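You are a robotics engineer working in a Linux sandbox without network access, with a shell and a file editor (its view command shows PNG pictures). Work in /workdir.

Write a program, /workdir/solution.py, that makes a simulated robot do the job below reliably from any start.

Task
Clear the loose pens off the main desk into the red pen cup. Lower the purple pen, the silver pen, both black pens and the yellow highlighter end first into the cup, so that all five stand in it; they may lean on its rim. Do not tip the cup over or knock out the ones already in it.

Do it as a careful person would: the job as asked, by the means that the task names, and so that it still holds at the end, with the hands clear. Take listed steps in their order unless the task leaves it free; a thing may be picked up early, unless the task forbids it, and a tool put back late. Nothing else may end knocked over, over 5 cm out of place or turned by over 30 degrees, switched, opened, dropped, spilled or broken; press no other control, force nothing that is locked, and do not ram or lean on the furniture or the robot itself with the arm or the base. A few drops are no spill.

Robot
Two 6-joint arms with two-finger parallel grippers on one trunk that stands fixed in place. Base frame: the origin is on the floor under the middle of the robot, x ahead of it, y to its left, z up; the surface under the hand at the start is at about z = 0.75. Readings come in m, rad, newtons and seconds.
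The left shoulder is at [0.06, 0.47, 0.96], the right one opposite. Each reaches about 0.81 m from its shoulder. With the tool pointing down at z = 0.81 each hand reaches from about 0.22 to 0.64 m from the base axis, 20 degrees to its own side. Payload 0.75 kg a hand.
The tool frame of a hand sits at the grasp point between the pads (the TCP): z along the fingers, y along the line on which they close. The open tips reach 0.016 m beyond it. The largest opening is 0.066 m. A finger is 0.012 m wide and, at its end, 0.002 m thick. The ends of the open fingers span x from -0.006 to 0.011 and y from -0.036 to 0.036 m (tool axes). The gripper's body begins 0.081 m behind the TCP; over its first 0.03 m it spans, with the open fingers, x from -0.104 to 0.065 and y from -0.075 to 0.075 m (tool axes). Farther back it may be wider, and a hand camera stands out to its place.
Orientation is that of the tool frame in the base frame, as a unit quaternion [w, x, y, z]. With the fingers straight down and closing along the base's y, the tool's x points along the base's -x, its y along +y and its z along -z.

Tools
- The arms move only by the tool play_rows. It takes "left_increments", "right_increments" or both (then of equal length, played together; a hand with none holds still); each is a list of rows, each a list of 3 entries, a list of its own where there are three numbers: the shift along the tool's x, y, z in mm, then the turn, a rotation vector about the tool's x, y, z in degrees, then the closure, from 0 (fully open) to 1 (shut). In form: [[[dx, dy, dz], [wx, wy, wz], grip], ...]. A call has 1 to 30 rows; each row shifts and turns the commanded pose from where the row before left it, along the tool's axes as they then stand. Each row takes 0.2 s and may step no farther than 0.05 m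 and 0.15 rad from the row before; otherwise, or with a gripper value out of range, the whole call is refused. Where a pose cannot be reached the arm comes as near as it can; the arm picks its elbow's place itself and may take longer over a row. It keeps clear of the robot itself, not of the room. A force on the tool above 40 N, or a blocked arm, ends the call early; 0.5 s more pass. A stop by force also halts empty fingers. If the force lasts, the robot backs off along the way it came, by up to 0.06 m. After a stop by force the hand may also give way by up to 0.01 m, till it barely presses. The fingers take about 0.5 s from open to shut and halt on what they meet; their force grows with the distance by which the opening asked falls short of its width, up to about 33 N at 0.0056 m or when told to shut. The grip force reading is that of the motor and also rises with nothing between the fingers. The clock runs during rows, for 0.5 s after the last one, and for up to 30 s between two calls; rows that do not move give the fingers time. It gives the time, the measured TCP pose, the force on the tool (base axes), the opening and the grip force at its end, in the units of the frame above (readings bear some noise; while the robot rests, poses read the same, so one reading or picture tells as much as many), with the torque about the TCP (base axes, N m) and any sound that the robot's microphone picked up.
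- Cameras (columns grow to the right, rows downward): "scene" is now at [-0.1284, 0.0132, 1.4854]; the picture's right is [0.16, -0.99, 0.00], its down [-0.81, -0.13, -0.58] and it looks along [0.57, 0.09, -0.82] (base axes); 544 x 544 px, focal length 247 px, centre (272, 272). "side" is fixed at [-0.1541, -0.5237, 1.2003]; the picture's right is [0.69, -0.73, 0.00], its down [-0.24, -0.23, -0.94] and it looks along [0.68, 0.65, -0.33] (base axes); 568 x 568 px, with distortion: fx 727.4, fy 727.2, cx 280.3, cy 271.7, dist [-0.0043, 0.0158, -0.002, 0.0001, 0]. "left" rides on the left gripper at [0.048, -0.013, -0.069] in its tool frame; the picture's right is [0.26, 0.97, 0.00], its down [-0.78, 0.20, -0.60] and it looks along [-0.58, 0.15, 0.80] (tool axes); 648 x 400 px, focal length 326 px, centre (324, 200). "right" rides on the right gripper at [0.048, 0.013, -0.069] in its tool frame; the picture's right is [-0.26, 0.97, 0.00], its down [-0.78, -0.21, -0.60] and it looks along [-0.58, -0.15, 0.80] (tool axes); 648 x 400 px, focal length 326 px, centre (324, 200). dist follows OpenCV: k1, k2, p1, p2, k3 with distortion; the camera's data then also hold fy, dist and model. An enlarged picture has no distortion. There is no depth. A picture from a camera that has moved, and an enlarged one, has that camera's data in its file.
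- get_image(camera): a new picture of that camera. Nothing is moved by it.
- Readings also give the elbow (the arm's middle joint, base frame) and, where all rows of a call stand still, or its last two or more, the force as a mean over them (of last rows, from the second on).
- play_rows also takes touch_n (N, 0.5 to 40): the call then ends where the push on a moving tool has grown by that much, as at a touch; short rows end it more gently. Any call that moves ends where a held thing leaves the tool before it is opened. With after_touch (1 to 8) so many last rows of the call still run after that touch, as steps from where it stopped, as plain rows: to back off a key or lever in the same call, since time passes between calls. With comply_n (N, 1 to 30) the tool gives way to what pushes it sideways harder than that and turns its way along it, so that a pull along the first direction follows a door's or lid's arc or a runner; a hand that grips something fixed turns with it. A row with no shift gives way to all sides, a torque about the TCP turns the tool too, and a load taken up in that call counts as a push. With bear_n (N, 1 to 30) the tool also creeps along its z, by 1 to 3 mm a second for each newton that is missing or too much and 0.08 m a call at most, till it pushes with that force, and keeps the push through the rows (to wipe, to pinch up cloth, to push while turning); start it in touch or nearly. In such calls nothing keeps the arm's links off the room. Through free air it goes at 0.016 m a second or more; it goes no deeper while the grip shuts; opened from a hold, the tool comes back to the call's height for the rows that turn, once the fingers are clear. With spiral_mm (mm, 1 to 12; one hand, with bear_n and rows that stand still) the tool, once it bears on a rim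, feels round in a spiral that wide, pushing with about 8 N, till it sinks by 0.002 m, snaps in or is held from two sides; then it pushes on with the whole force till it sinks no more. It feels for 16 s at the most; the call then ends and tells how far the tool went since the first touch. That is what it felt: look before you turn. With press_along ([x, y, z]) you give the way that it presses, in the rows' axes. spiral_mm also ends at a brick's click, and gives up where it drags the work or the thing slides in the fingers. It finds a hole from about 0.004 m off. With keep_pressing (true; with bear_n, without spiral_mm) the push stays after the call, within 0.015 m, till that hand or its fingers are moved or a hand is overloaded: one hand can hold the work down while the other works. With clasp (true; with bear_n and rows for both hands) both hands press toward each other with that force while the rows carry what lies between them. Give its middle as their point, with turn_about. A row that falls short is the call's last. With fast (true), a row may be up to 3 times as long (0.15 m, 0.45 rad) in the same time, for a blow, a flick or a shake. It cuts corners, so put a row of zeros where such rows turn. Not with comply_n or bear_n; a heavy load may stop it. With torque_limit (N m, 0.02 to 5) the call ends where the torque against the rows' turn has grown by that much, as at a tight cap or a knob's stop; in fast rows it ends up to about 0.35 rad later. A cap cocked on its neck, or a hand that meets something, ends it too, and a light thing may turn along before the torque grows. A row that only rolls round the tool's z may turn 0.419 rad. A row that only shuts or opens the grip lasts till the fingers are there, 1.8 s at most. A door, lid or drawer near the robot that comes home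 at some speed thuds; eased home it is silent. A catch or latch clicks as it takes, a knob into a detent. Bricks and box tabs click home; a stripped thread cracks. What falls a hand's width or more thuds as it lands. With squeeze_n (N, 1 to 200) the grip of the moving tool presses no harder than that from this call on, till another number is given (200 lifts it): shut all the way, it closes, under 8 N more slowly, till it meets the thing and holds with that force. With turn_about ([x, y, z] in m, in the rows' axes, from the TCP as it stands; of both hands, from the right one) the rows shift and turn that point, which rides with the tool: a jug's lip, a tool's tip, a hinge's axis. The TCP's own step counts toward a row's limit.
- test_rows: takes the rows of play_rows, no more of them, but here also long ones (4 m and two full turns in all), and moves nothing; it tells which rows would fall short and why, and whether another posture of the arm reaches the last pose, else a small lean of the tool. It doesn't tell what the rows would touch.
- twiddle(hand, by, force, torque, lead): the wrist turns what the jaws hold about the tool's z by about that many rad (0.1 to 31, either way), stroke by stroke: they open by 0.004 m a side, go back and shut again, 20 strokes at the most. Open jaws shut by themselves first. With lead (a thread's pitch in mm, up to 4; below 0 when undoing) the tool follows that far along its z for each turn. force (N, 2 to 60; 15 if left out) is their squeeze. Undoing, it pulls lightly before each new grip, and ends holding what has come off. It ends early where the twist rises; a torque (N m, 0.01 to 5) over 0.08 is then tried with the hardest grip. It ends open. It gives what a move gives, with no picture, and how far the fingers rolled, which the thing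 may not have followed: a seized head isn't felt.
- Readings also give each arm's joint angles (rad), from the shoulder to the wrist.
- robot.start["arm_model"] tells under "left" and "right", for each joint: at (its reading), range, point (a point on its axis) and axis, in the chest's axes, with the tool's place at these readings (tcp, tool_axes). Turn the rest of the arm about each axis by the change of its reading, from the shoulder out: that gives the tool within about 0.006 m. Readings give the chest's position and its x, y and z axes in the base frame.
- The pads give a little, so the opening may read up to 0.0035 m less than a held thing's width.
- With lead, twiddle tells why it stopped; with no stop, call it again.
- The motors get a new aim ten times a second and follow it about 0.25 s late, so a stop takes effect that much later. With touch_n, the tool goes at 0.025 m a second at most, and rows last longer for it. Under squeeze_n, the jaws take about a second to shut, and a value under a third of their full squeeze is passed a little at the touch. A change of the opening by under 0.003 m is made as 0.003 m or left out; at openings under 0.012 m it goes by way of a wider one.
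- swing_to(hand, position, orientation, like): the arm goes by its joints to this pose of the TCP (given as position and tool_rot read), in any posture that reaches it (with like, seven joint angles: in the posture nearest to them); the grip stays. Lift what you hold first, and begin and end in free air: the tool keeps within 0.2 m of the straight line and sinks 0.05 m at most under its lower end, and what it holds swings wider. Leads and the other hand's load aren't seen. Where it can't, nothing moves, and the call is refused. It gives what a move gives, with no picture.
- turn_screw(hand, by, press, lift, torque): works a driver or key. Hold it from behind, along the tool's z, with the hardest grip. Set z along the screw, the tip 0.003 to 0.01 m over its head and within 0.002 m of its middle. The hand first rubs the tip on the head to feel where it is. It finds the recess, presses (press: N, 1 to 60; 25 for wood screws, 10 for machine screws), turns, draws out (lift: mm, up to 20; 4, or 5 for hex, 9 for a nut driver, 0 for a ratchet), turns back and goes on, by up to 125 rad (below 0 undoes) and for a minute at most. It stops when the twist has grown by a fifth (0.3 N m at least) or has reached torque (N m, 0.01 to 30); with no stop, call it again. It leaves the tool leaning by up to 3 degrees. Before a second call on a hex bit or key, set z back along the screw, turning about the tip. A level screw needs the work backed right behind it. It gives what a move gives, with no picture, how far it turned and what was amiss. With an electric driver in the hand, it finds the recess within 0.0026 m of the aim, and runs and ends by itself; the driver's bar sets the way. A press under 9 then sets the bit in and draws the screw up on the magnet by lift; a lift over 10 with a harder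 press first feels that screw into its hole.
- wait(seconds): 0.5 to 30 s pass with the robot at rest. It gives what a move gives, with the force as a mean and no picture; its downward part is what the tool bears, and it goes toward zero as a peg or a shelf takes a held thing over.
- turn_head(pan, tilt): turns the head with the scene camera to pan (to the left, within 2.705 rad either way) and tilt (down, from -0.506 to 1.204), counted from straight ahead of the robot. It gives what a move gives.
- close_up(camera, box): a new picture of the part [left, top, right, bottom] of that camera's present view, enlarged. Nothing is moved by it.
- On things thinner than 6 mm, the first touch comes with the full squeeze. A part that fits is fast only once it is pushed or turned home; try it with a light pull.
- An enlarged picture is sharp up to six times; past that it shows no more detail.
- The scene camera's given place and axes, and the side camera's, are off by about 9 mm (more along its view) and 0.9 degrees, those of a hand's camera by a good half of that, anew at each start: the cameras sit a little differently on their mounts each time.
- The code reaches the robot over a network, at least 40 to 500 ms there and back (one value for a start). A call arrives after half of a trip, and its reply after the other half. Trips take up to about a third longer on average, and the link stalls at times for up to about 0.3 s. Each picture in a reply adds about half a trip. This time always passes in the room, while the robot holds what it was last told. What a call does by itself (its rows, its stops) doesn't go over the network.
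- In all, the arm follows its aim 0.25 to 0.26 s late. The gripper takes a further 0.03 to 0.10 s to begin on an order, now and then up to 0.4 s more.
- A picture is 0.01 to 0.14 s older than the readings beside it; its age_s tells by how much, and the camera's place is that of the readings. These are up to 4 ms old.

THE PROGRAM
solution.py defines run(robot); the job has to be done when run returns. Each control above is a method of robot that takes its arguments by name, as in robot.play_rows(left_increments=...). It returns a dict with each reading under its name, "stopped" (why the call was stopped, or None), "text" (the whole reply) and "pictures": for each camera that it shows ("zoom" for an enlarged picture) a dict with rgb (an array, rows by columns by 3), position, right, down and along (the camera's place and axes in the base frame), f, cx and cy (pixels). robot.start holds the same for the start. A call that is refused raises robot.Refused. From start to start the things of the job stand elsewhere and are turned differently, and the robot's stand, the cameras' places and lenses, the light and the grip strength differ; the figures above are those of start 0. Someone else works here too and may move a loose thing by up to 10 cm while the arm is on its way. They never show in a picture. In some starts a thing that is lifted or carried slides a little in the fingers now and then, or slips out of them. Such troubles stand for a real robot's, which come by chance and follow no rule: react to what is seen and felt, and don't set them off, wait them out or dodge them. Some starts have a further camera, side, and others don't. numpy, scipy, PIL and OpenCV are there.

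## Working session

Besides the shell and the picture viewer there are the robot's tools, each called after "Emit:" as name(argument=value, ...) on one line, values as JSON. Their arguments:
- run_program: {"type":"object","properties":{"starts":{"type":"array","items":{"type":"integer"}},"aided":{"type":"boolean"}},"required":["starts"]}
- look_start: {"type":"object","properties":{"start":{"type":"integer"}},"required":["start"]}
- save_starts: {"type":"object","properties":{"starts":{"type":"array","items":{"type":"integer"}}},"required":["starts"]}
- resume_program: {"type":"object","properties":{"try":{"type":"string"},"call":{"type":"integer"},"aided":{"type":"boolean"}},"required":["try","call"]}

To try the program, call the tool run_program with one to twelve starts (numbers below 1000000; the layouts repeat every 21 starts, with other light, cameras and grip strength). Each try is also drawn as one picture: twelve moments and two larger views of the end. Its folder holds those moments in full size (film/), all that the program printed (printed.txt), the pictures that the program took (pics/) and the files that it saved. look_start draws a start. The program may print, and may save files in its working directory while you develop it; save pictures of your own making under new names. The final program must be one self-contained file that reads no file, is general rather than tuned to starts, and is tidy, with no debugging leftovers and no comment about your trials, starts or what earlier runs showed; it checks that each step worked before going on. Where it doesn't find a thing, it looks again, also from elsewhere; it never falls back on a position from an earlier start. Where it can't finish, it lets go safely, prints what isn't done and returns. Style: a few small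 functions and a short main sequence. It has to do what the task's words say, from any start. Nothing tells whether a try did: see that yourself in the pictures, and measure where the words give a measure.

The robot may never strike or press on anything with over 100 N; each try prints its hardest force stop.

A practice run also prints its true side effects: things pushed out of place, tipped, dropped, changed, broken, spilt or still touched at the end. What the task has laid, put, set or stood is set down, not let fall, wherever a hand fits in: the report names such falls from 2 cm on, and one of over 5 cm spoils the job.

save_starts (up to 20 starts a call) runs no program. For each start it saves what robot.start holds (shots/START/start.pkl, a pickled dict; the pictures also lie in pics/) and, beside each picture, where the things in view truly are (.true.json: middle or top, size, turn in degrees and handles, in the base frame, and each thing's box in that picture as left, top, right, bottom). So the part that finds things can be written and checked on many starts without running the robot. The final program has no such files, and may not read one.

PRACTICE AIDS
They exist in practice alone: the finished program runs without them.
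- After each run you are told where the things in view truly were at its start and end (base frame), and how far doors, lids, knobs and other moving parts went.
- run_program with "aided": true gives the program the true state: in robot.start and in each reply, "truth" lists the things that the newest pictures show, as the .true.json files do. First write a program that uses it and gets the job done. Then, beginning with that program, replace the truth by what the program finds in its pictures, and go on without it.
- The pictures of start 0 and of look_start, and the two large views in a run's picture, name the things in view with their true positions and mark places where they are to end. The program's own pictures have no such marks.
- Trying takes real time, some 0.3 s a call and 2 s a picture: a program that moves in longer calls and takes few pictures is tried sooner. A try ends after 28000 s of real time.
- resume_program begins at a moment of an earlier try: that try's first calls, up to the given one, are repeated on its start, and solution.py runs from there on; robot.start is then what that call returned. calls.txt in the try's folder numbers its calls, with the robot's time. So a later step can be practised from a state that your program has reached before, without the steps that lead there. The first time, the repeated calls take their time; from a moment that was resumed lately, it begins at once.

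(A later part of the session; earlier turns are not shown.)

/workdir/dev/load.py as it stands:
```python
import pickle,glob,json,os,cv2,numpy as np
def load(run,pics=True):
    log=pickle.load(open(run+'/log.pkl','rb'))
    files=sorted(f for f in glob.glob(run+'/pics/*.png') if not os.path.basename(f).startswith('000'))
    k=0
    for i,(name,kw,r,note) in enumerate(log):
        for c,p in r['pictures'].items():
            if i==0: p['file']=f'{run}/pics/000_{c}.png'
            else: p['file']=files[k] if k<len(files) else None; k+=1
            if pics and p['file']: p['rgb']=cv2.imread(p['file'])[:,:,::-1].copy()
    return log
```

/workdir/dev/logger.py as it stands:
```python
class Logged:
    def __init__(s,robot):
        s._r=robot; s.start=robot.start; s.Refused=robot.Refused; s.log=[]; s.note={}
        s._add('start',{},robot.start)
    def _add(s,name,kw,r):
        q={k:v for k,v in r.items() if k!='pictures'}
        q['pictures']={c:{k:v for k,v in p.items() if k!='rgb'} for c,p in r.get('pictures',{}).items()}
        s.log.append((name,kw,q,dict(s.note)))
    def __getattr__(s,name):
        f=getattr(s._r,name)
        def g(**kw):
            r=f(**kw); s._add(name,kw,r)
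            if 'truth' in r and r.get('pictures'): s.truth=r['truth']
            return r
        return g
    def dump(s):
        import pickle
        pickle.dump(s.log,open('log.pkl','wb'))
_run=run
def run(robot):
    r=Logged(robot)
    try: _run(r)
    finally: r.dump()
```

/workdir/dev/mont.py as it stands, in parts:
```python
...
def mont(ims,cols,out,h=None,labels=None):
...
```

View /workdir/v/a.png

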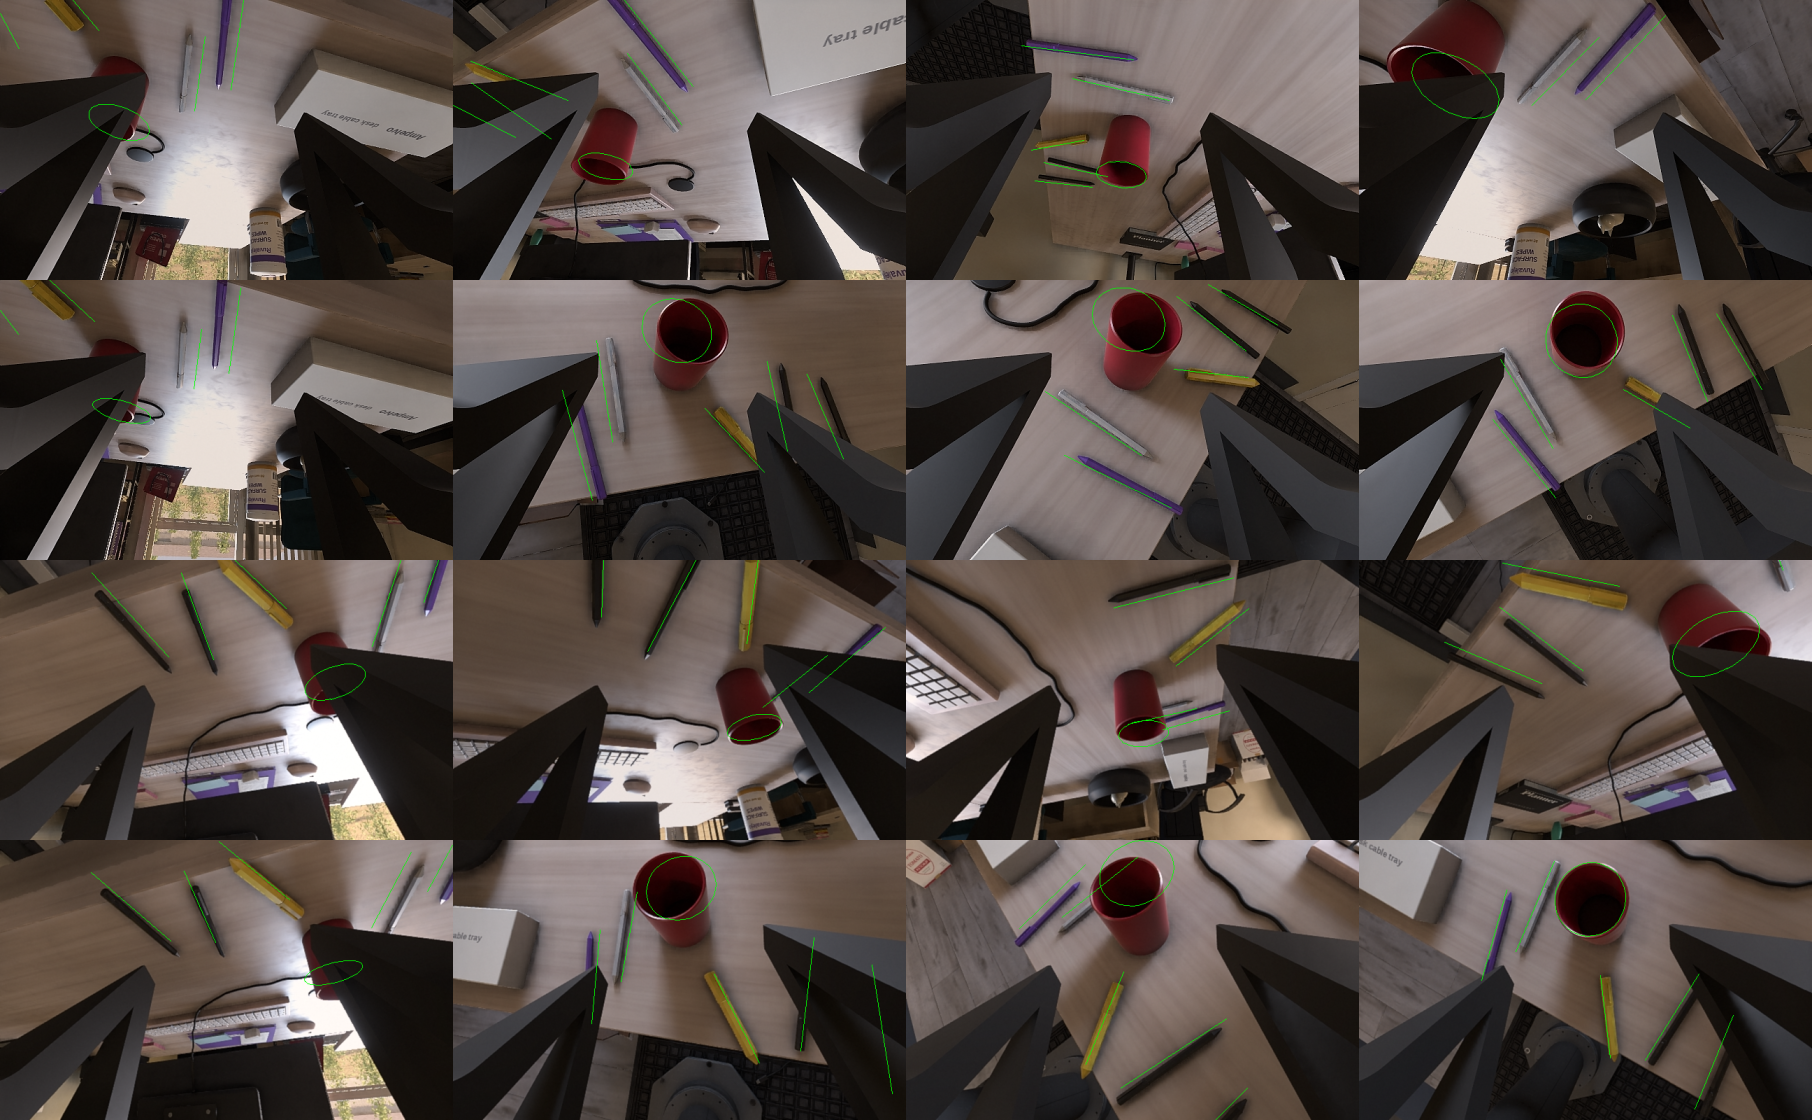

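```bash
cd /workdir; cat > dev/p_arm.py <<'E'
import cv2
import numpy as np
from scipy import ndimage, optimize
from scipy.spatial.transform import Rotation

UP = np.array([0.0, 0.0, 1.0])
DESK = 0.75
CUP_RADIUS, CUP_INNER, CUP_HEIGHT, CUP_FLOOR = 0.0375, 0.034, 0.09, 0.003
PEN_SIZE = {"purple": (0.14, 0.009), "silver": (0.14, 0.009),
            "black": (0.14, 0.009), "yellow": (0.12, 0.013)}
ORDER = ["purple", "silver", "black", "black", "yellow"]

UPPER_ARM, FOREARM, HAND, CRANK = 0.3059, 0.3, 0.1997, 0.1974
SHOULDER = {"left": np.array([0.06, 0.47, 0.96]), "right": np.array([0.06, -0.47, 0.96])}
MIRROR = {"left": np.array([-1.0, 1, 1, -1, 1, -1]), "right": np.ones(6)}
JOINT_MIN = np.array([-3.0, -1.75, 0.40, -3.0, -1.78, -3.0])
JOINT_MAX = np.array([3.0, 1.19, 3.05, 3.0, 2.14, 3.0])
MAX_OPENING = 0.066


def unit(v):
    return np.asarray(v, float) / np.linalg.norm(v)


def heading(angle):
    return np.array([np.cos(angle), np.sin(angle), 0.0])


def turn(rotvec):
    return Rotation.from_rotvec(rotvec).as_matrix()


def turn_y(a):
    return np.array([[np.cos(a), 0, np.sin(a)], [0, 1, 0], [-np.sin(a), 0, np.cos(a)]])


def turn_z(a):
    return np.array([[np.cos(a), -np.sin(a), 0], [np.sin(a), np.cos(a), 0], [0, 0, 1]])


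def forward(hand, joints):
    """Tool position and rotation for six joint angles."""
    a = joints * MIRROR[hand]
    elbow = SHOULDER[hand] + (turn_z(a[0]) @ turn_y(a[1] + CRANK))[:, 2] * UPPER_ARM
    forearm = turn_z(a[0]) @ turn_y(a[1] + a[2])
    rot = forearm @ turn_z(a[3]) @ turn_y(a[4]) @ turn_z(a[5])
    return elbow + forearm[:, 2] * FOREARM + rot[:, 2] * HAND, rot


def inverse(hand, pos, rot):
    """All postures within the joint limits that reach a tool pose."""
    wrist = pos - rot[:, 2] * HAND - SHOULDER[hand]
    cos_bend = (wrist @ wrist - UPPER_ARM ** 2 - FOREARM ** 2) / (2 * UPPER_ARM * FOREARM)
    if abs(cos_bend) >= 1:
        return []
    bend, swivel = np.arccos(cos_bend), np.arctan2(wrist[1], wrist[0])
    pitch = (np.arctan2(np.hypot(*wrist[:2]), wrist[2])
             - np.arctan2(FOREARM * np.sin(bend), UPPER_ARM + FOREARM * cos_bend))
    m = (turn_z(swivel) @ turn_y(pitch + bend)).T @ rot
    postures = [MIRROR[hand] * [swivel, pitch - CRANK, bend + CRANK, np.arctan2(s * m[1, 2], s * m[0, 2]),
                                s * np.arccos(np.clip(m[2, 2], -1, 1)), np.arctan2(s * m[2, 1], -s * m[2, 0])]
                for s in (1, -1)]
    return [q for q in postures if np.all(q > JOINT_MIN) and np.all(q < JOINT_MAX)]


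def nearest_posture(hand, pos, rot, like):
    return min(inverse(hand, pos, rot), key=lambda q: np.abs(q - like).sum(), default=None)


class Trouble(Exception):
    """A step did not work out as planned."""


class Arm:
    """One arm, moved in absolute poses, with the sag and friction of its soft joints offset."""

    def __init__(self, robot, hand):
        self.robot, self.hand = robot, hand
        self.closure = 0.0
        self.command = None
        self._read(robot.start)

    def _read(self, reply):
        w, x, y, z = reply[self.hand + "_tool_rot"]
        self.pos = np.array(reply[self.hand + "_position"])
        self.rot = Rotation.from_quat([x, y, z, w]).as_matrix()
        self.joints = np.delete(reply[self.hand + "_joint angles"], 2)
        self.gap = reply[self.hand + "_finger_gap"]
        self.force = np.array(reply[self.hand + "_ft_force"])

    def _aim(self, joints, step):
        """The command that brings the joints to these angles while they move by step."""
        outward = heading(joints[0] * MIRROR[self.hand][0])
        lever = FOREARM * np.sin(joints[1] + joints[2]) + 0.1 * forward(self.hand, joints)[1][:, 2] @ outward
        reach = lever + UPPER_ARM * np.sin(joints[1] + CRANK)
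        sag = np.array([0, 0.05 * reach, 0.016 * lever, 0, 0, 0])
        friction = np.array([0.003, 0.038 * abs(reach), 0.025 * abs(lever), 0.003, 0.004, 0.004])
        return joints - sag + friction * np.clip(step / 0.002, -1, 1)

    def _play(self, aims):
        rows = []
        for aim in aims:
            pos, rot = forward(self.hand, aim)
            shift = self.command[1].T @ (pos - self.command[0])
            spin = Rotation.from_matrix(self.command[1].T @ rot).as_rotvec()
            parts = int(max(np.linalg.norm(shift) / 0.048, np.linalg.norm(spin) / 0.145)) + 1
            rows += [[(turn(-spin * k / parts) @ shift * 1000 / parts).tolist(),
                      np.degrees(spin / parts).tolist(), self.closure] for k in range(parts)]
            self.command = pos, rot
        for first in range(0, len(rows), 30):
            reply = self.robot.play_rows(**{self.hand + "_increments": rows[first:first + 30]})
            self._read(reply)
            if reply["stopped"]:
                self.command = None
                raise Trouble(reply["stopped"])

    def swing(self, joints):
        """Go to a posture through free air, by the robot's own joint move."""
        aim = self._aim(joints, np.zeros(6))
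        self.command = forward(self.hand, aim)
        x, y, z, w = Rotation.from_matrix(self.command[1]).as_quat().tolist()
        reply = self.robot.swing_to(hand=self.hand, position=self.command[0].tolist(), orientation=[w, x, y, z],
                                    like=np.insert(aim, 2, 0.0).tolist())
        self._read(reply)
        if reply["stopped"]:
            self.command = None
            raise Trouble(reply["stopped"])

    def follow(self, path, relax=True):
        """Run through a list of postures, one a row; relax takes the friction preload off at the end."""
        if self.command is None:
            self.swing(self.joints)
        steps = np.diff([self.joints] + list(path), axis=0) * len(path)
        aims = [self._aim(q, step) for q, step in zip([self.joints] + list(path), [steps[0], *steps])]
        self._play(aims + [aims[-1]] * 2 + [self._aim(path[-1], np.zeros(6))] * relax)

    def move(self, pos, rot=None, step=0.025, relax=True):
        """Go to a pose along a straight line, by about step a row."""
        spin = np.zeros(3) if rot is None else Rotation.from_matrix(self.rot.T @ rot).as_rotvec()
        count = int(max(np.linalg.norm(pos - self.pos) / step, np.linalg.norm(spin) / 0.1)) + 1
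        path = [self.joints]
        for s in np.arange(1, count + 1) / count:
            q = nearest_posture(self.hand, self.pos + (pos - self.pos) * s, self.rot @ turn(spin * s), path[-1])
            if q is None or np.abs(q - path[-1]).max() > 1.0:
                raise Trouble("out of reach")
            path.append(q)
        self.follow(path[1:], relax)

    def grip(self, opening):
        self.closure = float(1 - opening / MAX_OPENING)
        if self.command is None:
            self.swing(self.joints)
        self._read(self.robot.play_rows(**{self.hand + "_increments": [[[0, 0, 0], [0, 0, 0], self.closure]] * 3}))
E
cat > dev/p_aided.py <<'E'
np.set_printoptions(precision=4,suppress=True,linewidth=200)
DBG=open('dbg.txt','w')
def dbg(*a): print(*a,file=DBG,flush=True)
PAD=np.array([0.004,0,0.0125])
STUB=0.025
def project(pic,P):
    d=np.asarray(P)-pic['position']; z=d@pic['along']
    return np.stack([pic['cx']+pic['f']*(d@pic['right'])/z,pic['cy']+pic['f']*(d@pic['down'])/z],-1)
def zoom(robot,P,size,cam='scene'):
    pic=robot.start['pictures'][cam]
    u,v=project(pic,P); half=pic['f']*size/2/((P-pic['position'])@pic['along'])
    n=pic['rgb'].shape[0]; half=min(half,n/2); u=np.clip(u,half,n-half); v=np.clip(v,half,n-half)
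    return robot.close_up(camera=cam,box=[int(u-half),int(v-half),int(u+half),int(v+half)])
def hand_points(opening):
    g=opening/2; pts=[]
    for s in (-1,1):
        for x0,x1,y,z in ((-0.006,0.011,0.002,0.016),(-0.013,0.018,0.011,-0.01),(-0.02,0.025,0.02,-0.035),(-0.025,0.04,0.03,-0.06)):
            pts+=[(x0,s*(g+y),z),(x1,s*(g+y),z)]
    pts+=[(x,y,-0.081) for x in (-0.04,-0.02,0,0.02,0.04) for y in np.linspace(-0.075,0.075,7)]
    pts+=[(0.065,y,z) for y in (-0.025,0.025) for z in (-0.06,-0.085)]
    pts+=[(x,y,z) for y in (-0.03,0.03) for x,z in ((-0.07,-0.085),(-0.104,-0.085),(-0.12,-0.12))]
    return np.array(pts)
def cup_clearance(P,cup,filled):
    r=np.hypot(*(P[:,:2]-cup[:2]).T)
    def cyl(r,R,top): 
        a,b=r-R,P[:,2]-top
        return np.where((a>0)&(b>0),np.hypot(a,b),np.maximum(a,b))
    c=cyl(r,CUP_RADIUS,DESK+CUP_HEIGHT)
    if filled: c=np.minimum(c,np.maximum(cyl(np.hypot(*(P[:,:2]-cup[:2]-[0.01,0]).T),0.05,DESK+0.135),DESK+CUP_HEIGHT-P[:,2]))
    return c.min()
def grasp_rot(d,tilt,roll):
    z=-UP*np.cos(tilt)+d*np.sin(tilt); y=np.cross(d,-UP)
    return turn(d*roll)@np.column_stack([np.cross(y,z),y,z])
def plan_grasp(a,b,cup,filled):
    best=None; pts=hand_points(0.026)
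    for hand in SHOULDER:
      for near,far in ((a,b),(b,a)):
        d=unit(far-near); g=near+d*STUB
        for tilt in (15,20,25,30,35):
          for roll in (0,-8,8,-16,16,-24,24):
            R=grasp_rot(d,np.radians(tilt),np.radians(roll)); p=g-R@PAD
            qs=[[q for q in inverse(hand,p+o,R) if abs(q[3])<2.0] for o in (-0.015*UP,-0.1*R[:,2],0.02*heading(np.arctan2(*(p-SHOULDER[hand])[1::-1])))]
            if not all(qs): continue
            cl=min(cup_clearance(p+o+pts@R.T,cup,filled) for o in (0*UP,-0.03*R[:,2],-0.07*R[:,2]))
            cost=abs(tilt-20)*0.1+abs(roll)*0.15+max(0,0.03-cl)*300+np.linalg.norm(p-SHOULDER[hand])*10
            if best is None or cost<best[0]: best=(cost,hand,near,far,tilt,roll,cl,qs[1][0])
    return best
def park_posture(hand):
    return inverse(hand,SHOULDER[hand]+[0.24,0,0.07],grasp_rot(heading(0),0,0))[0]
def axis_of(t):
    y=np.radians(t['yaw']); return np.array([np.cos(y),np.sin(y),0])
def tpens(r): return [t for t in r['truth'] if t['name'] in('pen','highlighter')]
def tcup(r): return np.array([t['centre'] for t in r['truth'] if t['name']=='pen cup'][0])
def st(arm,tag,target=None):
    dbg(f"  {tag:8s} p={arm.pos} {'' if target is None else ((arm.pos-target)*1000).round(1)} q={arm.joints.round(2)} gap={arm.gap} f={arm.force}")
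def pic(robot,cam,tag):
    robot.note={'tag':tag}; r=robot.get_image(camera=cam); robot.note={}; return r
def zm(robot,P,size,tag,cam='scene'):
    robot.note={'tag':tag}; r=zoom(robot,P,size,cam); robot.note={}; return r
def glide(arm,q1):
    n=int(np.abs(q1-arm.joints).max()/0.11)+1
    arm.follow([arm.joints+(q1-arm.joints)*k/n for k in range(1,n+1)])
def pick(robot,arms,t,cup,filled):
    L=t['size'][0]; c=np.array(t['centre']); d=axis_of(t)
    cost,hand,near,far,tilt,roll,cl,q=plan_grasp(c-d*L/2,c+d*L/2,cup,filled)
    dbg('plan',hand,near,far,tilt,roll,round(cl,3)); arm=arms[hand]
    d=unit(far-near); R=grasp_rot(d,np.radians(tilt),np.radians(roll)); p=near+d*STUB-R@PAD
    high=p-0.1*R[:,2]; high[2]=0.98
    arm.closure=1-(t['size'][2]+0.017)/MAX_OPENING
    qh=nearest_posture(hand,high,R,q)
    if qh is None: high=p-0.2*R[:,2]; qh=nearest_posture(hand,high,R,q)
    arm.swing(qh); st(arm,'high',high)
    def same(r):
        if not any(np.linalg.norm(np.array(u['centre'])-c)<0.008 for u in tpens(r)): raise Trouble('moved')
    try:
        for back in (0.1,0.045,0.018):
            arm.move(p-back*R[:,2],R); st(arm,'hover',p-back*R[:,2]); same(pic(robot,hand,f'hover{back}'))
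        goal=p.copy()
        for k in range(4):
            goal=goal-UP*(0.008 if k else 0.004)
            arm.move(goal,R,step=0.006,relax=False); st(arm,'touch',goal)
            if arm.pos[2]-goal[2]>0.005: break
        same(pic(robot,hand,'touch'))
        arm.grip(0); st(arm,'shut'); pic(robot,hand,'shut')
        if arm.gap<0.004: raise Trouble('missed')
    except Trouble:
        arm.grip(0.026); arm.move(arm.pos-0.1*R[:,2]+0.03*UP); arm.move(high); raise
    arm.move(arm.pos+0.04*UP-0.02*R[:,2],step=0.012); st(arm,'lift'); pic(robot,hand,'lift')
    arm.move(high); st(arm,'high'); pic(robot,hand,'high')
    return arm,np.radians(tilt),L
def insert(robot,arm,tilt,L,cup,k):
    hand=arm.hand; sg=1 if hand=='left' else -1
    dt=np.array([-np.cos(tilt),0,np.sin(tilt)]); tipt=PAD+dt*(L-STUB)
    lean=np.radians(15); dp=-np.sin(lean)*heading(0)-np.cos(lean)*UP
    best=None
    for az in range(-80,1,10):
        u=heading(np.radians(az*sg)); n=unit(u-dp*(u@dp))
        nt=np.array([np.sin(tilt),0,np.cos(tilt)])
        R=np.column_stack([dp,n,np.cross(dp,n)])@np.column_stack([dt,nt,np.cross(dt,nt)]).T
        foot=np.array([cup[0]-0.012,cup[1],DESK+CUP_FLOOR])
        for q in inverse(hand,foot-dp*0.15-R@tipt,R):
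            path=[q]
            for s in (0.1,0.05,0,-0.015):
                path.append(nearest_posture(hand,foot-dp*s-R@tipt,R,path[-1]))
                if path[-1] is None: break
            else:
                path=np.array(path)
                cost=np.abs(np.diff(path,axis=0))[:,3].sum()+3*max(0,0.45-np.abs(path[:,4]).min())+abs(az+55)*0.02+0.05*np.abs(q-arm.joints).sum()+3*max(0,np.abs(path[:,5]).max()-2.7)
                if best is None or cost<best[0]: best=(cost,az,R,q)
    cost,az,R,q=best; dbg('insert az',az,round(cost,2),q.round(2))
    u=heading(np.radians(az*sg))
    look=foot-dp*0.15-R@tipt-u*0.12; ql=nearest_posture(hand,look,R,q)
    if ql is None or np.abs(ql-q).max()>1.5: ql=q
    arm.swing(ql); st(arm,'look',look); pic(robot,hand,'look'); zm(robot,cup+[0,0.04*sg,0.12],0.36,'look')
    glide(arm,q); st(arm,'above'); pic(robot,hand,'above'); r=zm(robot,cup+[0,0,0.11],0.34,'above')
    off=np.zeros(3)
    def tip_true(r):
        t=max(tpens(r),key=lambda t:t['centre'][2]); dbg('    truth',{k:t[k] for k in('centre','yaw','tilt','foot_top_z','size')},'exp',arm.pos+arm.rot@(tipt-dt*L/2),arm.rot@dt)
        return np.array(t['centre'])-(arm.pos+arm.rot@(tipt-dt*L/2))
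    off=tip_true(r); cup=tcup(r); foot=np.array([cup[0]-0.012,cup[1],DESK+CUP_FLOOR])
    p=foot-R@tipt-off
    arm.move(p-dp*0.1,R); st(arm,'mouth',p-dp*0.1); pic(robot,hand,'mouth'); tip_true(zm(robot,cup+[0,0,0.09],0.3,'mouth'))
    arm.move(p-dp*0.03,R,step=0.012); st(arm,'in',p-dp*0.03); tip_true(pic(robot,hand,'in'))
    arm.move(p+dp*0.004,R,step=0.008,relax=False); st(arm,'down',p+dp*0.004); pic(robot,hand,'down'); tip_true(zm(robot,cup+[0,0,0.04],0.24,'down'))
    arm.follow([arm.joints]); arm.grip(0.026)
    arm.move(arm.pos-0.07*R[:,2]+0.02*UP,step=0.012); st(arm,'out')
    arm.move(arm.pos-0.04*R[:,2]+0.08*UP); r=pic(robot,hand,'after')
def run(robot):
    arms={h:Arm(robot,h) for h in SHOULDER}
    for h in arms: arms[h].swing(park_posture(h))
    for attempt in range(9):
        r=zm(robot,np.array([0.5,-0.03,0.76]),0.85,'survey'); cup=tcup(r)
        zm(robot,cup+[0,0,0.03],0.2,'cup')
        for t in tpens(r):
            if t['centre'][2]>0.77: dbg('  in cup',(np.array(t['centre'])-cup).round(3),t['yaw'],t['tilt'],t['foot_top_z'])
        loose=[t for t in tpens(r) if 0.74<t['centre'][2]<0.77]
        if not loose: break
        t=min(loose,key=lambda t:(t['name']=='highlighter',-t['centre'][1]))
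        try:
            arm,tilt,L=pick(robot,arms,t,cup,len(loose)<5)
            insert(robot,arm,tilt,L,cup,0)
        except Trouble as e:
            dbg('TROUBLE',e)
        for h,a in arms.items():
            if np.abs(a.joints-park_posture(h)).max()>0.2:
                if a.pos[2]<0.95: a.move(a.pos+UP*(0.97-a.pos[2]))
                a.swing(park_posture(h))
E
cat dev/p_arm.py dev/p_aided.py dev/logger.py > solution.py
```

```text
(no output)
```

Emit:
run_program(starts=[0,3], aided=true)

```text
start 0: the program crashed; ended at 291 s after 188 calls; force stops 3, the hardest at 59 N; side effects: pen is still touched; picture: runs/007_start0/film.png
truly, at the start (base frame, m): pen middle [0.49, 0.186, 0.755], turned -154.0 degrees; red pen cup top [0.543, 0.026, 0.753], turned 44.0 degrees; pen middle [0.45, 0.11, 0.755], turned 0.0 degrees; pen middle [0.478, -0.154, 0.755], turned -6.0 degrees; pen cup middle [0.543, 0.026, 0.795], turned 44.0 degrees; pen middle [0.435, -0.215, 0.755], turned 165.0 degrees; highlighter middle [0.392, -0.06, 0.757], turned 107.0 degrees; cable tray box middle [0.465, 0.398, 0.771], turned -91.0 degrees; monitor lead middle [0.715, -0.157, 0.782]
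truly, at the end (base frame, m): pen middle [0.529, 0.008, 0.817], turned -36.0 degrees; red pen cup top [0.529, 0.027, 0.753], turned 30.0 degrees; pen middle [0.535, 0.022, 0.818], turned 94.0 degrees; pen middle [0.538, 0.043, 0.817], turned -172.0 degrees; pen cup middle [0.529, 0.027, 0.795], turned 30.0 degrees; pen middle [0.564, -0.089, 0.966], turned -95.0 degrees; highlighter middle [0.392, -0.06, 0.757], turned 107.0 degrees; monitor lead middle [0.715, -0.157, 0.782]; cable tray box middle [0.465, 0.398, 0.771], turned -91.0 degrees; keyboard middle [0.805, -0.255, 0.761], turned 90.0 degrees; desk monitor middle [0.867, -0.319, 1.023], turned to 0.0 degrees (shut -25.0, open 25.0); monitor arm elbow middle [0.758, -0.485, 1.02], turned to 0.0 degrees (shut -30.0, open 20.0)
truly, parts that move: desk monitor turns from -25 (shut) to 25 (open) degrees: 0 at the start, 0 to 0 on the way, 0 at the end; monitor arm elbow turns from -30 (shut) to 20 (open) degrees: 0 at the start, 0 to 0 on the way, 0 at the end
Traceback (most recent call last):
  File "solution.py", line 322, in run
    try: _run(r)
         ~~~~^^^
  File "solution.py", line 294, in run
    insert(robot,arm,tilt,L,cup,0)
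    ~~~~~~^^^^^^^^^^^^^^^^^^^^^^^^
  File "solution.py", line 263, in insert
    cost,az,R,q=best; dbg('insert az',az,round(cost,2),q.round(2))
    ^^^^^^^^^^^
TypeError: cannot unpack non-iterable NoneType object

start 3: the program ran to its end; ended at 300 s after 231 calls; force stops 2, the hardest at 60 N; side effects: none; picture: runs/007_start3/film.png
truly, at the start (base frame, m): pen middle [0.487, 0.202, 0.755], turned 164.0 degrees; red pen cup top [0.466, 0.036, 0.753], turned -11.0 degrees; pen middle [0.481, 0.112, 0.755], turned -177.0 degrees; pen middle [0.478, -0.147, 0.755], turned 151.0 degrees; pen cup middle [0.466, 0.036, 0.795], turned -11.0 degrees; pen middle [0.475, -0.233, 0.755], turned -175.0 degrees; highlighter middle [0.48, -0.071, 0.757], turned -11.0 degrees; cable tray box middle [0.465, 0.398, 0.771], turned -91.0 degrees
truly, at the end (base frame, m): pen middle [0.461, 0.051, 0.816], turned 77.0 degrees; red pen cup top [0.468, 0.037, 0.753], turned -9.0 degrees; pen middle [0.474, 0.061, 0.823], turned 73.0 degrees; pen middle [0.481, 0.045, 0.816], turned 5.0 degrees; pen cup middle [0.468, 0.037, 0.795], turned -9.0 degrees; pen middle [0.484, 0.028, 0.819], turned -18.0 degrees; highlighter middle [0.491, -0.06, 0.757], turned -7.0 degrees; cable tray box middle [0.469, 0.417, 0.771], turned -92.0 degrees
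truly, parts that move: desk monitor turns from -25 (shut) to 25 (open) degrees: 0 at the start, 0 to 0 on the way, 0 at the end; monitor arm elbow turns from -30 (shut) to 20 (open) degrees: 0 at the start, 0 to 0 on the way, 0 at the end
```

```bash
cd /workdir; cut -c1-210 runs/007_start0/dbg.txt | head -90
```

```text
plan left [0.4271 0.1553 0.755 ] [0.5529 0.2167 0.755 ] 20 0 0.058
  high     p=[0.4158 0.1548 0.9862] [-2.5  3.7  6.2] q=[ 0.86  0.34  1.39 -0.34  1.33  1.39] gap=0.066 f=[-11.   13.2  -3.2]
  hover    p=[0.4178 0.1515 0.8624] [-0.5  0.4  0.3] q=[ 0.87  0.5   1.58 -0.4   1.01  1.52] gap=0.0261 f=[-3.1  2.3 -1.2]
  hover    p=[0.4342 0.1602 0.8105] [-1.1  0.9  0.1] q=[ 0.83  0.6   1.59 -0.43  0.89  1.54] gap=0.0261 f=[-0.7  0.8 -0.8]
  hover    p=[0.4445 0.1637 0.786 ] [0.9 0.4 1. ] q=[ 0.8   0.66  1.58 -0.45  0.84  1.55] gap=0.0261 f=[-2.   4.2 -0.3]
  touch    p=[0.4499 0.1659 0.7671] [ 0.8 -0.1  3. ] q=[ 0.79  0.71  1.57 -0.47  0.8   1.57] gap=0.0264 f=[-12.9  11.6   8.8]
  touch    p=[0.4504 0.1652 0.7669] [ 1.3 -0.8 10.8] q=[ 0.8   0.71  1.57 -0.48  0.8   1.58] gap=0.0274 f=[-9.6  8.6 20.2]
  shut     p=[0.4514 0.1646 0.7672]  q=[ 0.8   0.71  1.57 -0.49  0.79  1.58] gap=0.0125 f=[-0.4  0.4 -0.9]
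  lift     p=[0.4455 0.1615 0.8415]  q=[ 0.82  0.56  1.57 -0.44  0.94  1.52] gap=0.0092 f=[-4.4  4.5 -4. ]
  high     p=[0.418  0.1496 0.9949]  q=[ 0.88  0.34  1.37 -0.38  1.33  1.4 ] gap=0.0092 f=[ 6.6 -8.3  2.5]
insert az -70 0.98 [0.48 0.8  0.88 1.11 0.88 2.06]
  look     p=[0.5548 0.1493 1.0003] [  0.3  -1.8 -10.3] q=[0.3  0.51 1.43 1.28 0.96 1.7 ] gap=0.0079 f=[20.6 -6.7 -2.2]
  above    p=[0.5945 0.0396 1.0122]  q=[0.48 0.79 0.89 1.1  0.88 2.06] gap=0.0079 f=[-4.7  1.9 -1.4]
    truth {'centre': [0.586, 0.019, 0.951], 'yaw': -5.0, 'tilt': 91, 'foot_top_z': [0.881, 1.021], 'size': [0.14, 0.011, 0.009]} exp [0.587  0.0275 0.967 ] [-0.2566  0.006  -0.9665]
  mouth    p=[0.5841 0.0473 0.9765] [ 0.5  0.4 -1.8] q=[0.47 0.76 1.06 1.22 0.83 1.88] gap=0.0079 f=[ 4.3 -3.4 -2. ]
    truth {'centre': [0.574, 0.027, 0.914], 'yaw': -6.0, 'tilt': 91, 'foot_top_z': [0.844, 0.984], 'size': [0.14, 0.011, 0.009]} exp [0.5767 0.0352 0.9313] [-0.2537  0.0055 -0.9673]
  in       p=[0.5645 0.0479 0.9125] [-1.   1.   1.8] q=[0.49 0.79 1.25 1.43 0.76 1.6 ] gap=0.0079 f=[ 2.2 -0.4 -0.6]
    truth {'centre': [0.551, 0.029, 0.849], 'yaw': -8.0, 'tilt': 91, 'foot_top_z': [0.779, 0.919], 'size': [0.14, 0.011, 0.009]} exp [0.5571 0.0356 0.8674] [-0.2554  0.0016 -0.9668]
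  down     p=[0.5595 0.0483 0.8877] [2.8 1.4 9.8] q=[0.49 0.82 1.29 1.53 0.74 1.47] gap=0.0079 f=[ 4.3 -1.2  9.5]
    truth {'centre': [0.545, 0.03, 0.824], 'yaw': -12.0, 'tilt': 90, 'foot_top_z': [0.754, 0.894], 'size': [0.14, 0.011, 0.009]} exp [0.5525 0.0356 0.8426] [-0.2478 -0.0074 -0.9688]
  out      p=[0.5445 0.1109 0.9339]  q=[0.39 0.61 1.51 1.48 0.83 1.46] gap=0.0261 f=[ 5.  -2.  -3.2]
  in cup [ 0.009 -0.007  0.019] -23.0 73 [0.753, 0.876]
plan left [0.38  0.11  0.755] [0.52  0.11  0.755] 20 0 0.046
  high     p=[0.3683 0.1135 0.9859] [-2.   3.5  5.9] q=[ 0.98  0.26  1.51 -0.31  1.18  1.07] gap=0.0261 f=[-8.4 13.5 -2.6]
  hover    p=[0.3699 0.1095 0.864 ] [-0.4 -0.5  1.9] q=[ 0.98  0.43  1.7  -0.38  0.86  1.21] gap=0.0261 f=[-2.1  3.4 -1.5]
  hover    p=[0.3899 0.1091 0.8092] [ 0.8 -0.9 -1.2] q=[ 0.94  0.56  1.68 -0.42  0.74  1.23] gap=0.0261 f=[  8.  -10.3  -1. ]
  hover    p=[0.3984 0.1117 0.785 ] [ 0.1  1.7 -0. ] q=[ 0.92  0.62  1.67 -0.44  0.69  1.25] gap=0.0261 f=[-2.   4.3 -0.1]
  touch    p=[0.4044 0.1094 0.7677] [-0.1 -0.6  3.6] q=[ 0.92  0.67  1.65 -0.45  0.66  1.25] gap=0.0257 f=[-12.4  14.5  10.3]
  touch    p=[0.4054 0.1073 0.7676] [ 0.9 -2.7 11.5] q=[ 0.92  0.67  1.64 -0.46  0.66  1.26] gap=0.0248 f=[-17.1  18.9  21.1]
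  shut     p=[0.4057 0.103  0.7677]  q=[ 0.92  0.68  1.63 -0.46  0.64  1.27] gap=0.0079 f=[-9.7 10.1 15.9]
  lift     p=[0.3983 0.1021 0.8244]  q=[ 0.94  0.55  1.64 -0.4   0.76  1.2 ] gap=0.0079 f=[ 3.6 -5.5 -2.5]
  high     p=[0.3687 0.1098 0.9785]  q=[ 0.98  0.27  1.52 -0.31  1.15  1.07] gap=0.0079 f=[ 0.2 -1.3 -2. ]
insert az -70 1.0 [0.48 0.8  0.88 1.11 0.88 2.06]
  look     p=[0.5551 0.1499 1.0001] [  0.6  -1.2 -10.5] q=[0.3  0.51 1.43 1.28 0.96 1.7 ] gap=0.0079 f=[20.9 -6.3 -1.9]
  above    p=[0.5935 0.0386 1.0104]  q=[0.48 0.79 0.9  1.1  0.87 2.06] gap=0.0079 f=[-9.8  4.5 -2.3]
    truth {'centre': [0.584, 0.02, 0.95], 'yaw': 174.0, 'tilt': 82, 'foot_top_z': [0.879, 1.02], 'size': [0.14, 0.011, 0.009]} exp [0.5859 0.0266 0.9652] [-0.2587  0.0075 -0.9659]
  mouth    p=[0.584  0.0439 0.9766] [-0.5 -1.  -0.9] q=[0.48 0.77 1.06 1.22 0.82 1.88] gap=0.0079 f=[ 1.2 -0.7 -1.6]
    truth {'centre': [0.573, 0.025, 0.914], 'yaw': 173.0, 'tilt': 82, 'foot_top_z': [0.844, 0.985], 'size': [0.14, 0.011, 0.009]} exp [0.5766 0.0317 0.9314] [-0.2546  0.0028 -0.967 ]
  in       p=[0.5652 0.0451 0.9087] [-1.2  0.2 -1.2] q=[0.49 0.8  1.23 1.43 0.76 1.6 ] gap=0.0079 f=[-7.5  2.9 -1.3]
    truth {'centre': [0.551, 0.028, 0.845], 'yaw': 171.0, 'tilt': 81, 'foot_top_z': [0.775, 0.915], 'size': [0.14, 0.011, 0.009]} exp [0.5575 0.0329 0.8636] [-0.2604  0.0035 -0.9655]
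  down     p=[0.5607 0.0454 0.8872] [ 3.1  0.5 10.1] q=[0.5  0.82 1.28 1.53 0.74 1.48] gap=0.0079 f=[4.5 0.6 9.6]
    truth {'centre': [0.546, 0.028, 0.824], 'yaw': 170.0, 'tilt': 81, 'foot_top_z': [0.754, 0.894], 'size': [0.14, 0.011, 0.009]} exp [0.5537 0.0326 0.8421] [-0.2486 -0.0101 -0.9686]
  out      p=[0.546  0.1071 0.9348]  q=[0.4  0.62 1.5  1.48 0.82 1.46] gap=0.0261 f=[ 8.1 -4.3 -2.1]
  in cup [ 0.007 -0.012  0.02 ] -25.0 74 [0.753, 0.877]
  in cup [ 0.012 -0.001  0.019] 156.0 56 [0.754, 0.875]
plan right [ 0.4084 -0.1467  0.755 ] [ 0.5476 -0.1613  0.755 ] 20 0 0.094
  high     p=[ 0.3972 -0.1497  0.9863] [-1.5 -4.   6.3] q=[ 0.88  0.24  1.54 -0.31  1.18  1.08] gap=0.066 f=[ -9.5 -11.8  -2.4]
  hover    p=[ 0.3983 -0.1449  0.8628] [-0.4  0.8  0.7] q=[ 0.89  0.41  1.72 -0.39  0.85  1.23] gap=0.0261 f=[ 0.1  0.  -1.4]
  hover    p=[ 0.4156 -0.1465  0.8109] [-1.8  1.1  0.5] q=[ 0.85  0.54  1.71 -0.43  0.73  1.25] gap=0.0261 f=[-7.2 -7.7 -0.7]
  hover    p=[ 0.4258 -0.1484  0.7856] [-0.8  0.2  0.6] q=[ 0.83  0.6   1.7  -0.45  0.68  1.27] gap=0.0261 f=[-8.1 -7.8  0.2]
  touch    p=[ 0.4314 -0.1489  0.7684] [-1.3  0.3  4.3] q=[ 0.82  0.65  1.68 -0.47  0.65  1.28] gap=0.0257 f=[-13.3 -10.4  12.3]
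  touch    p=[ 0.4324 -0.1479  0.7686] [-0.3  1.3 12.5] q=[ 0.82  0.65  1.68 -0.47  0.64  1.29] gap=0.0274 f=[-19.1 -14.6  23.4]
  shut     p=[ 0.4359 -0.1468  0.7687]  q=[ 0.82  0.65  1.67 -0.48  0.64  1.29] gap=0.0092 f=[-11.  -10.4  19.5]
  lift     p=[ 0.4282 -0.1462  0.8264]  q=[ 0.84  0.52  1.68 -0.42  0.76  1.22] gap=0.0092 f=[ 7.2  8.  -1.7]
  high     p=[ 0.3968 -0.1462  0.9773]  q=[ 0.89  0.25  1.56 -0.33  1.14  1.1 ] gap=0.0092 f=[ 3.3  3.1 -0.4]
insert az -70 1.08 [0.55 0.96 0.58 0.98 0.88 2.27]
  look     p=[ 0.5538 -0.0979  0.9985] [ -0.7   2.2 -12.1] q=[0.41 0.57 1.34 1.26 0.88 1.78] gap=0.0092 f=[18.7  8.5 -2.6]
  above    p=[0.5953 0.0126 1.0132]  q=[0.56 0.96 0.56 0.96 0.89 2.28] gap=0.0092 f=[-17.8  -9.3  -4.9]
    truth {'centre': [0.591, 0.023, 0.972], 'yaw': 179.0, 'tilt': 86, 'foot_top_z': [0.902, 1.042], 'size': [0.14, 0.011, 0.009]} exp [0.588  0.0247 0.968 ] [-0.2515 -0.0057 -0.9678]
  mouth    p=[0.5799 0.0123 0.9571] [ 0.3 -2.  -1.2] q=[0.57 0.9  0.87 1.15 0.76 2.01] gap=0.0092 f=[-9.4 -5.  -3.7]
    truth {'centre': [0.576, 0.023, 0.915], 'yaw': 179.0, 'tilt': 86, 'foot_top_z': [0.845, 0.985], 'size': [0.14, 0.011, 0.009]} exp [0.5724 0.0243 0.9119] [-0.258  -0.0071 -0.9661]
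  in       p=[0.5616 0.0141 0.8926] [ 0.1 -0.2  1.9] q=[0.59 0.93 1.04 1.38 0.68 1.72] gap=0.0092 f=[-12.4  -6.8   0.4]
    truth {'centre': [0.558, 0.025, 0.851], 'yaw': 177.0, 'tilt': 86, 'foot_top_z': [0.781, 0.92], 'size': [0.14, 0.011, 0.009]} exp [0.5541 0.0263 0.8475] [-0.2568 -0.0026 -0.9665]
  down     p=[0.5561 0.0146 0.8657] [3.4 0.3 7.9] q=[0.6  0.96 1.09 1.5  0.66 1.59] gap=0.0092 f=[ 0.1 -1.4  8.8]
    truth {'centre': [0.553, 0.025, 0.823], 'yaw': 180.0, 'tilt': 86, 'foot_top_z': [0.754, 0.893], 'size': [0.14, 0.011, 0.009]} exp [0.5488 0.0273 0.8207] [-0.2544  0.0077 -0.9671]
  out      p=[ 0.5422 -0.0465  0.9147]  q=[0.51 0.72 1.38 1.52 0.73 1.5 ] gap=0.0261 f=[-6.6 -3.3 -1.8]
  in cup [ 0.008 -0.013  0.021] -17.0 76 [0.753, 0.879]
  in cup [0.015 0.004 0.021] 150.0 58 [0.754, 0.877]
  in cup [0.005 0.004 0.027] -177.0 82 [0.753, 0.89]
plan right [ 0.3674 -0.1969  0.755 ] [ 0.5026 -0.2331  0.755 ] 20 0 0.161
  high     p=[ 0.3562 -0.198   0.9843] [-1.8 -3.6  4.3] q=[ 0.9   0.07  1.78 -0.34  1.16  1.28] gap=0.0261 f=[-5.7 -9.  -0.7]
  hover    p=[ 0.3571 -0.1953  0.863 ] [-0.9 -0.9  0.9] q=[ 0.9   0.26  1.96 -0.44  0.82  1.46] gap=0.0261 f=[-0.2  0.9  0.7]
  hover    p=[ 0.3755 -0.1997  0.811 ] [-0.7 -0.5  0.6] q=[ 0.86  0.4   1.97 -0.51  0.68  1.5 ] gap=0.0261 f=[0.5 2.2 0.5]
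  hover    p=[ 0.3839 -0.2018  0.7861] [-1.2 -0.2  1.1] q=[ 0.83  0.47  1.96 -0.54  0.62  1.52] gap=0.0261 f=[-1.7  0.8 -0.4]
  touch    p=[ 0.3896 -0.203   0.7688] [-1.4  0.2  4.7] q=[ 0.82  0.52  1.95 -0.58  0.58  1.55] gap=0.0254 f=[-14.2  -9.7  14.1]
TROUBLE stopped in row 6 (right hand): the force on the tool passed its limit at 40 N (the readings are from after the stop); the commanded pose is now the measured one
  in cup [ 0.008 -0.013  0.021] -17.0 76 [0.753, 0.879]
  in cup [0.015 0.004 0.021] 150.0 58 [0.754, 0.877]
  in cup [0.005 0.004 0.027] -177.0 82 [0.753, 0.89]
plan right [ 0.3674 -0.1969  0.755 ] [ 0.5026 -0.2331  0.755 ] 20 0 0.161
  high     p=[ 0.3564 -0.1984  0.9836] [-1.6 -4.   3.6] q=[ 0.9   0.07  1.78 -0.34  1.17  1.27] gap=0.0261 f=[-8.7 -9.4 -1.9]
  hover    p=[ 0.3582 -0.1945  0.8631] [ 0.2 -0.1  1. ] q=[ 0.9   0.26  1.96 -0.44  0.82  1.45] gap=0.0261 f=[-0.2  1.   1. ]
  hover    p=[ 0.3746 -0.1998  0.8117] [-1.6 -0.6  1.3] q=[ 0.86  0.4   1.97 -0.51  0.68  1.5 ] gap=0.0261 f=[-0.3  1.9 -1. ]
  hover    p=[ 0.384  -0.2028  0.7854] [-1.1 -1.2  0.4] q=[ 0.83  0.47  1.96 -0.55  0.61  1.53] gap=0.0261 f=[-7.2 -7.  -0.5]
  touch    p=[ 0.3895 -0.2021  0.7688] [-1.5  1.1  4.7] q=[ 0.82  0.52  1.95 -0.58  0.57  1.56] gap=0.0271 f=[-16.6 -12.7  14.5]
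  touch    p=[ 0.3906 -0.2007  0.7687] [-0.4  2.5 12.6] q=[ 0.83  0.52  1.95 -0.59  0.57  1.58] gap=0.0281 f=[-19.4  -8.3  31.9]
  shut     p=[ 0.3915 -0.2014  0.7689]  q=[ 0.82  0.52  1.95 -0.59  0.58  1.57] gap=0.0238 f=[-0.4 -0.9 -0.4]
  lift     p=[ 0.3831 -0.1996  0.8404]  q=[ 0.84  0.34  1.94 -0.47  0.74  1.44] gap=0.0092 f=[ 5.6  7.6 -2.9]
  high     p=[ 0.3546 -0.1929  0.995 ]  q=[ 0.91  0.06  1.76 -0.35  1.18  1.28] gap=0.0092 f=[5.3 6.  2.4]
insert az -60 1.09 [0.59 0.88 0.71 0.84 0.71 2.42]
```

```bash
cd /workdir; cat > dev/tags.py <<'E'
import sys; sys.path.insert(0,'/workdir/dev')
from load import *; from mont import mont
run,cols,h,*sel=sys.argv[1:]
log=load(run,False); ims=[];lab=[]; k=0
pics=[(n.get('tag',''),c,p['file']) for name,kw,r,n in log[1:] for c,p in r['pictures'].items()]
if not sel:
    print([(i,t,c) for i,(t,c,f) in enumerate(pics)]); sys.exit()
idx=[]
for s in sel:
    if s[0].isdigit():
        a,_,b=s.partition('-'); idx+=list(range(int(a),int(b or a)+1))
    else:
        t,_,c=s.partition(':'); idx+=[i for i,p in enumerate(pics) if p[0]==t and (not c or (p[1]=='zoom')==(c=='z'))]
mont([pics[i][2] for i in idx],int(cols),'v/a.png',int(h),[f'{i} {pics[i][0]}' for i in idx])
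E
python3 dev/tags.py runs/007_start3 4 300 2-20
```

```text
(no output)
```

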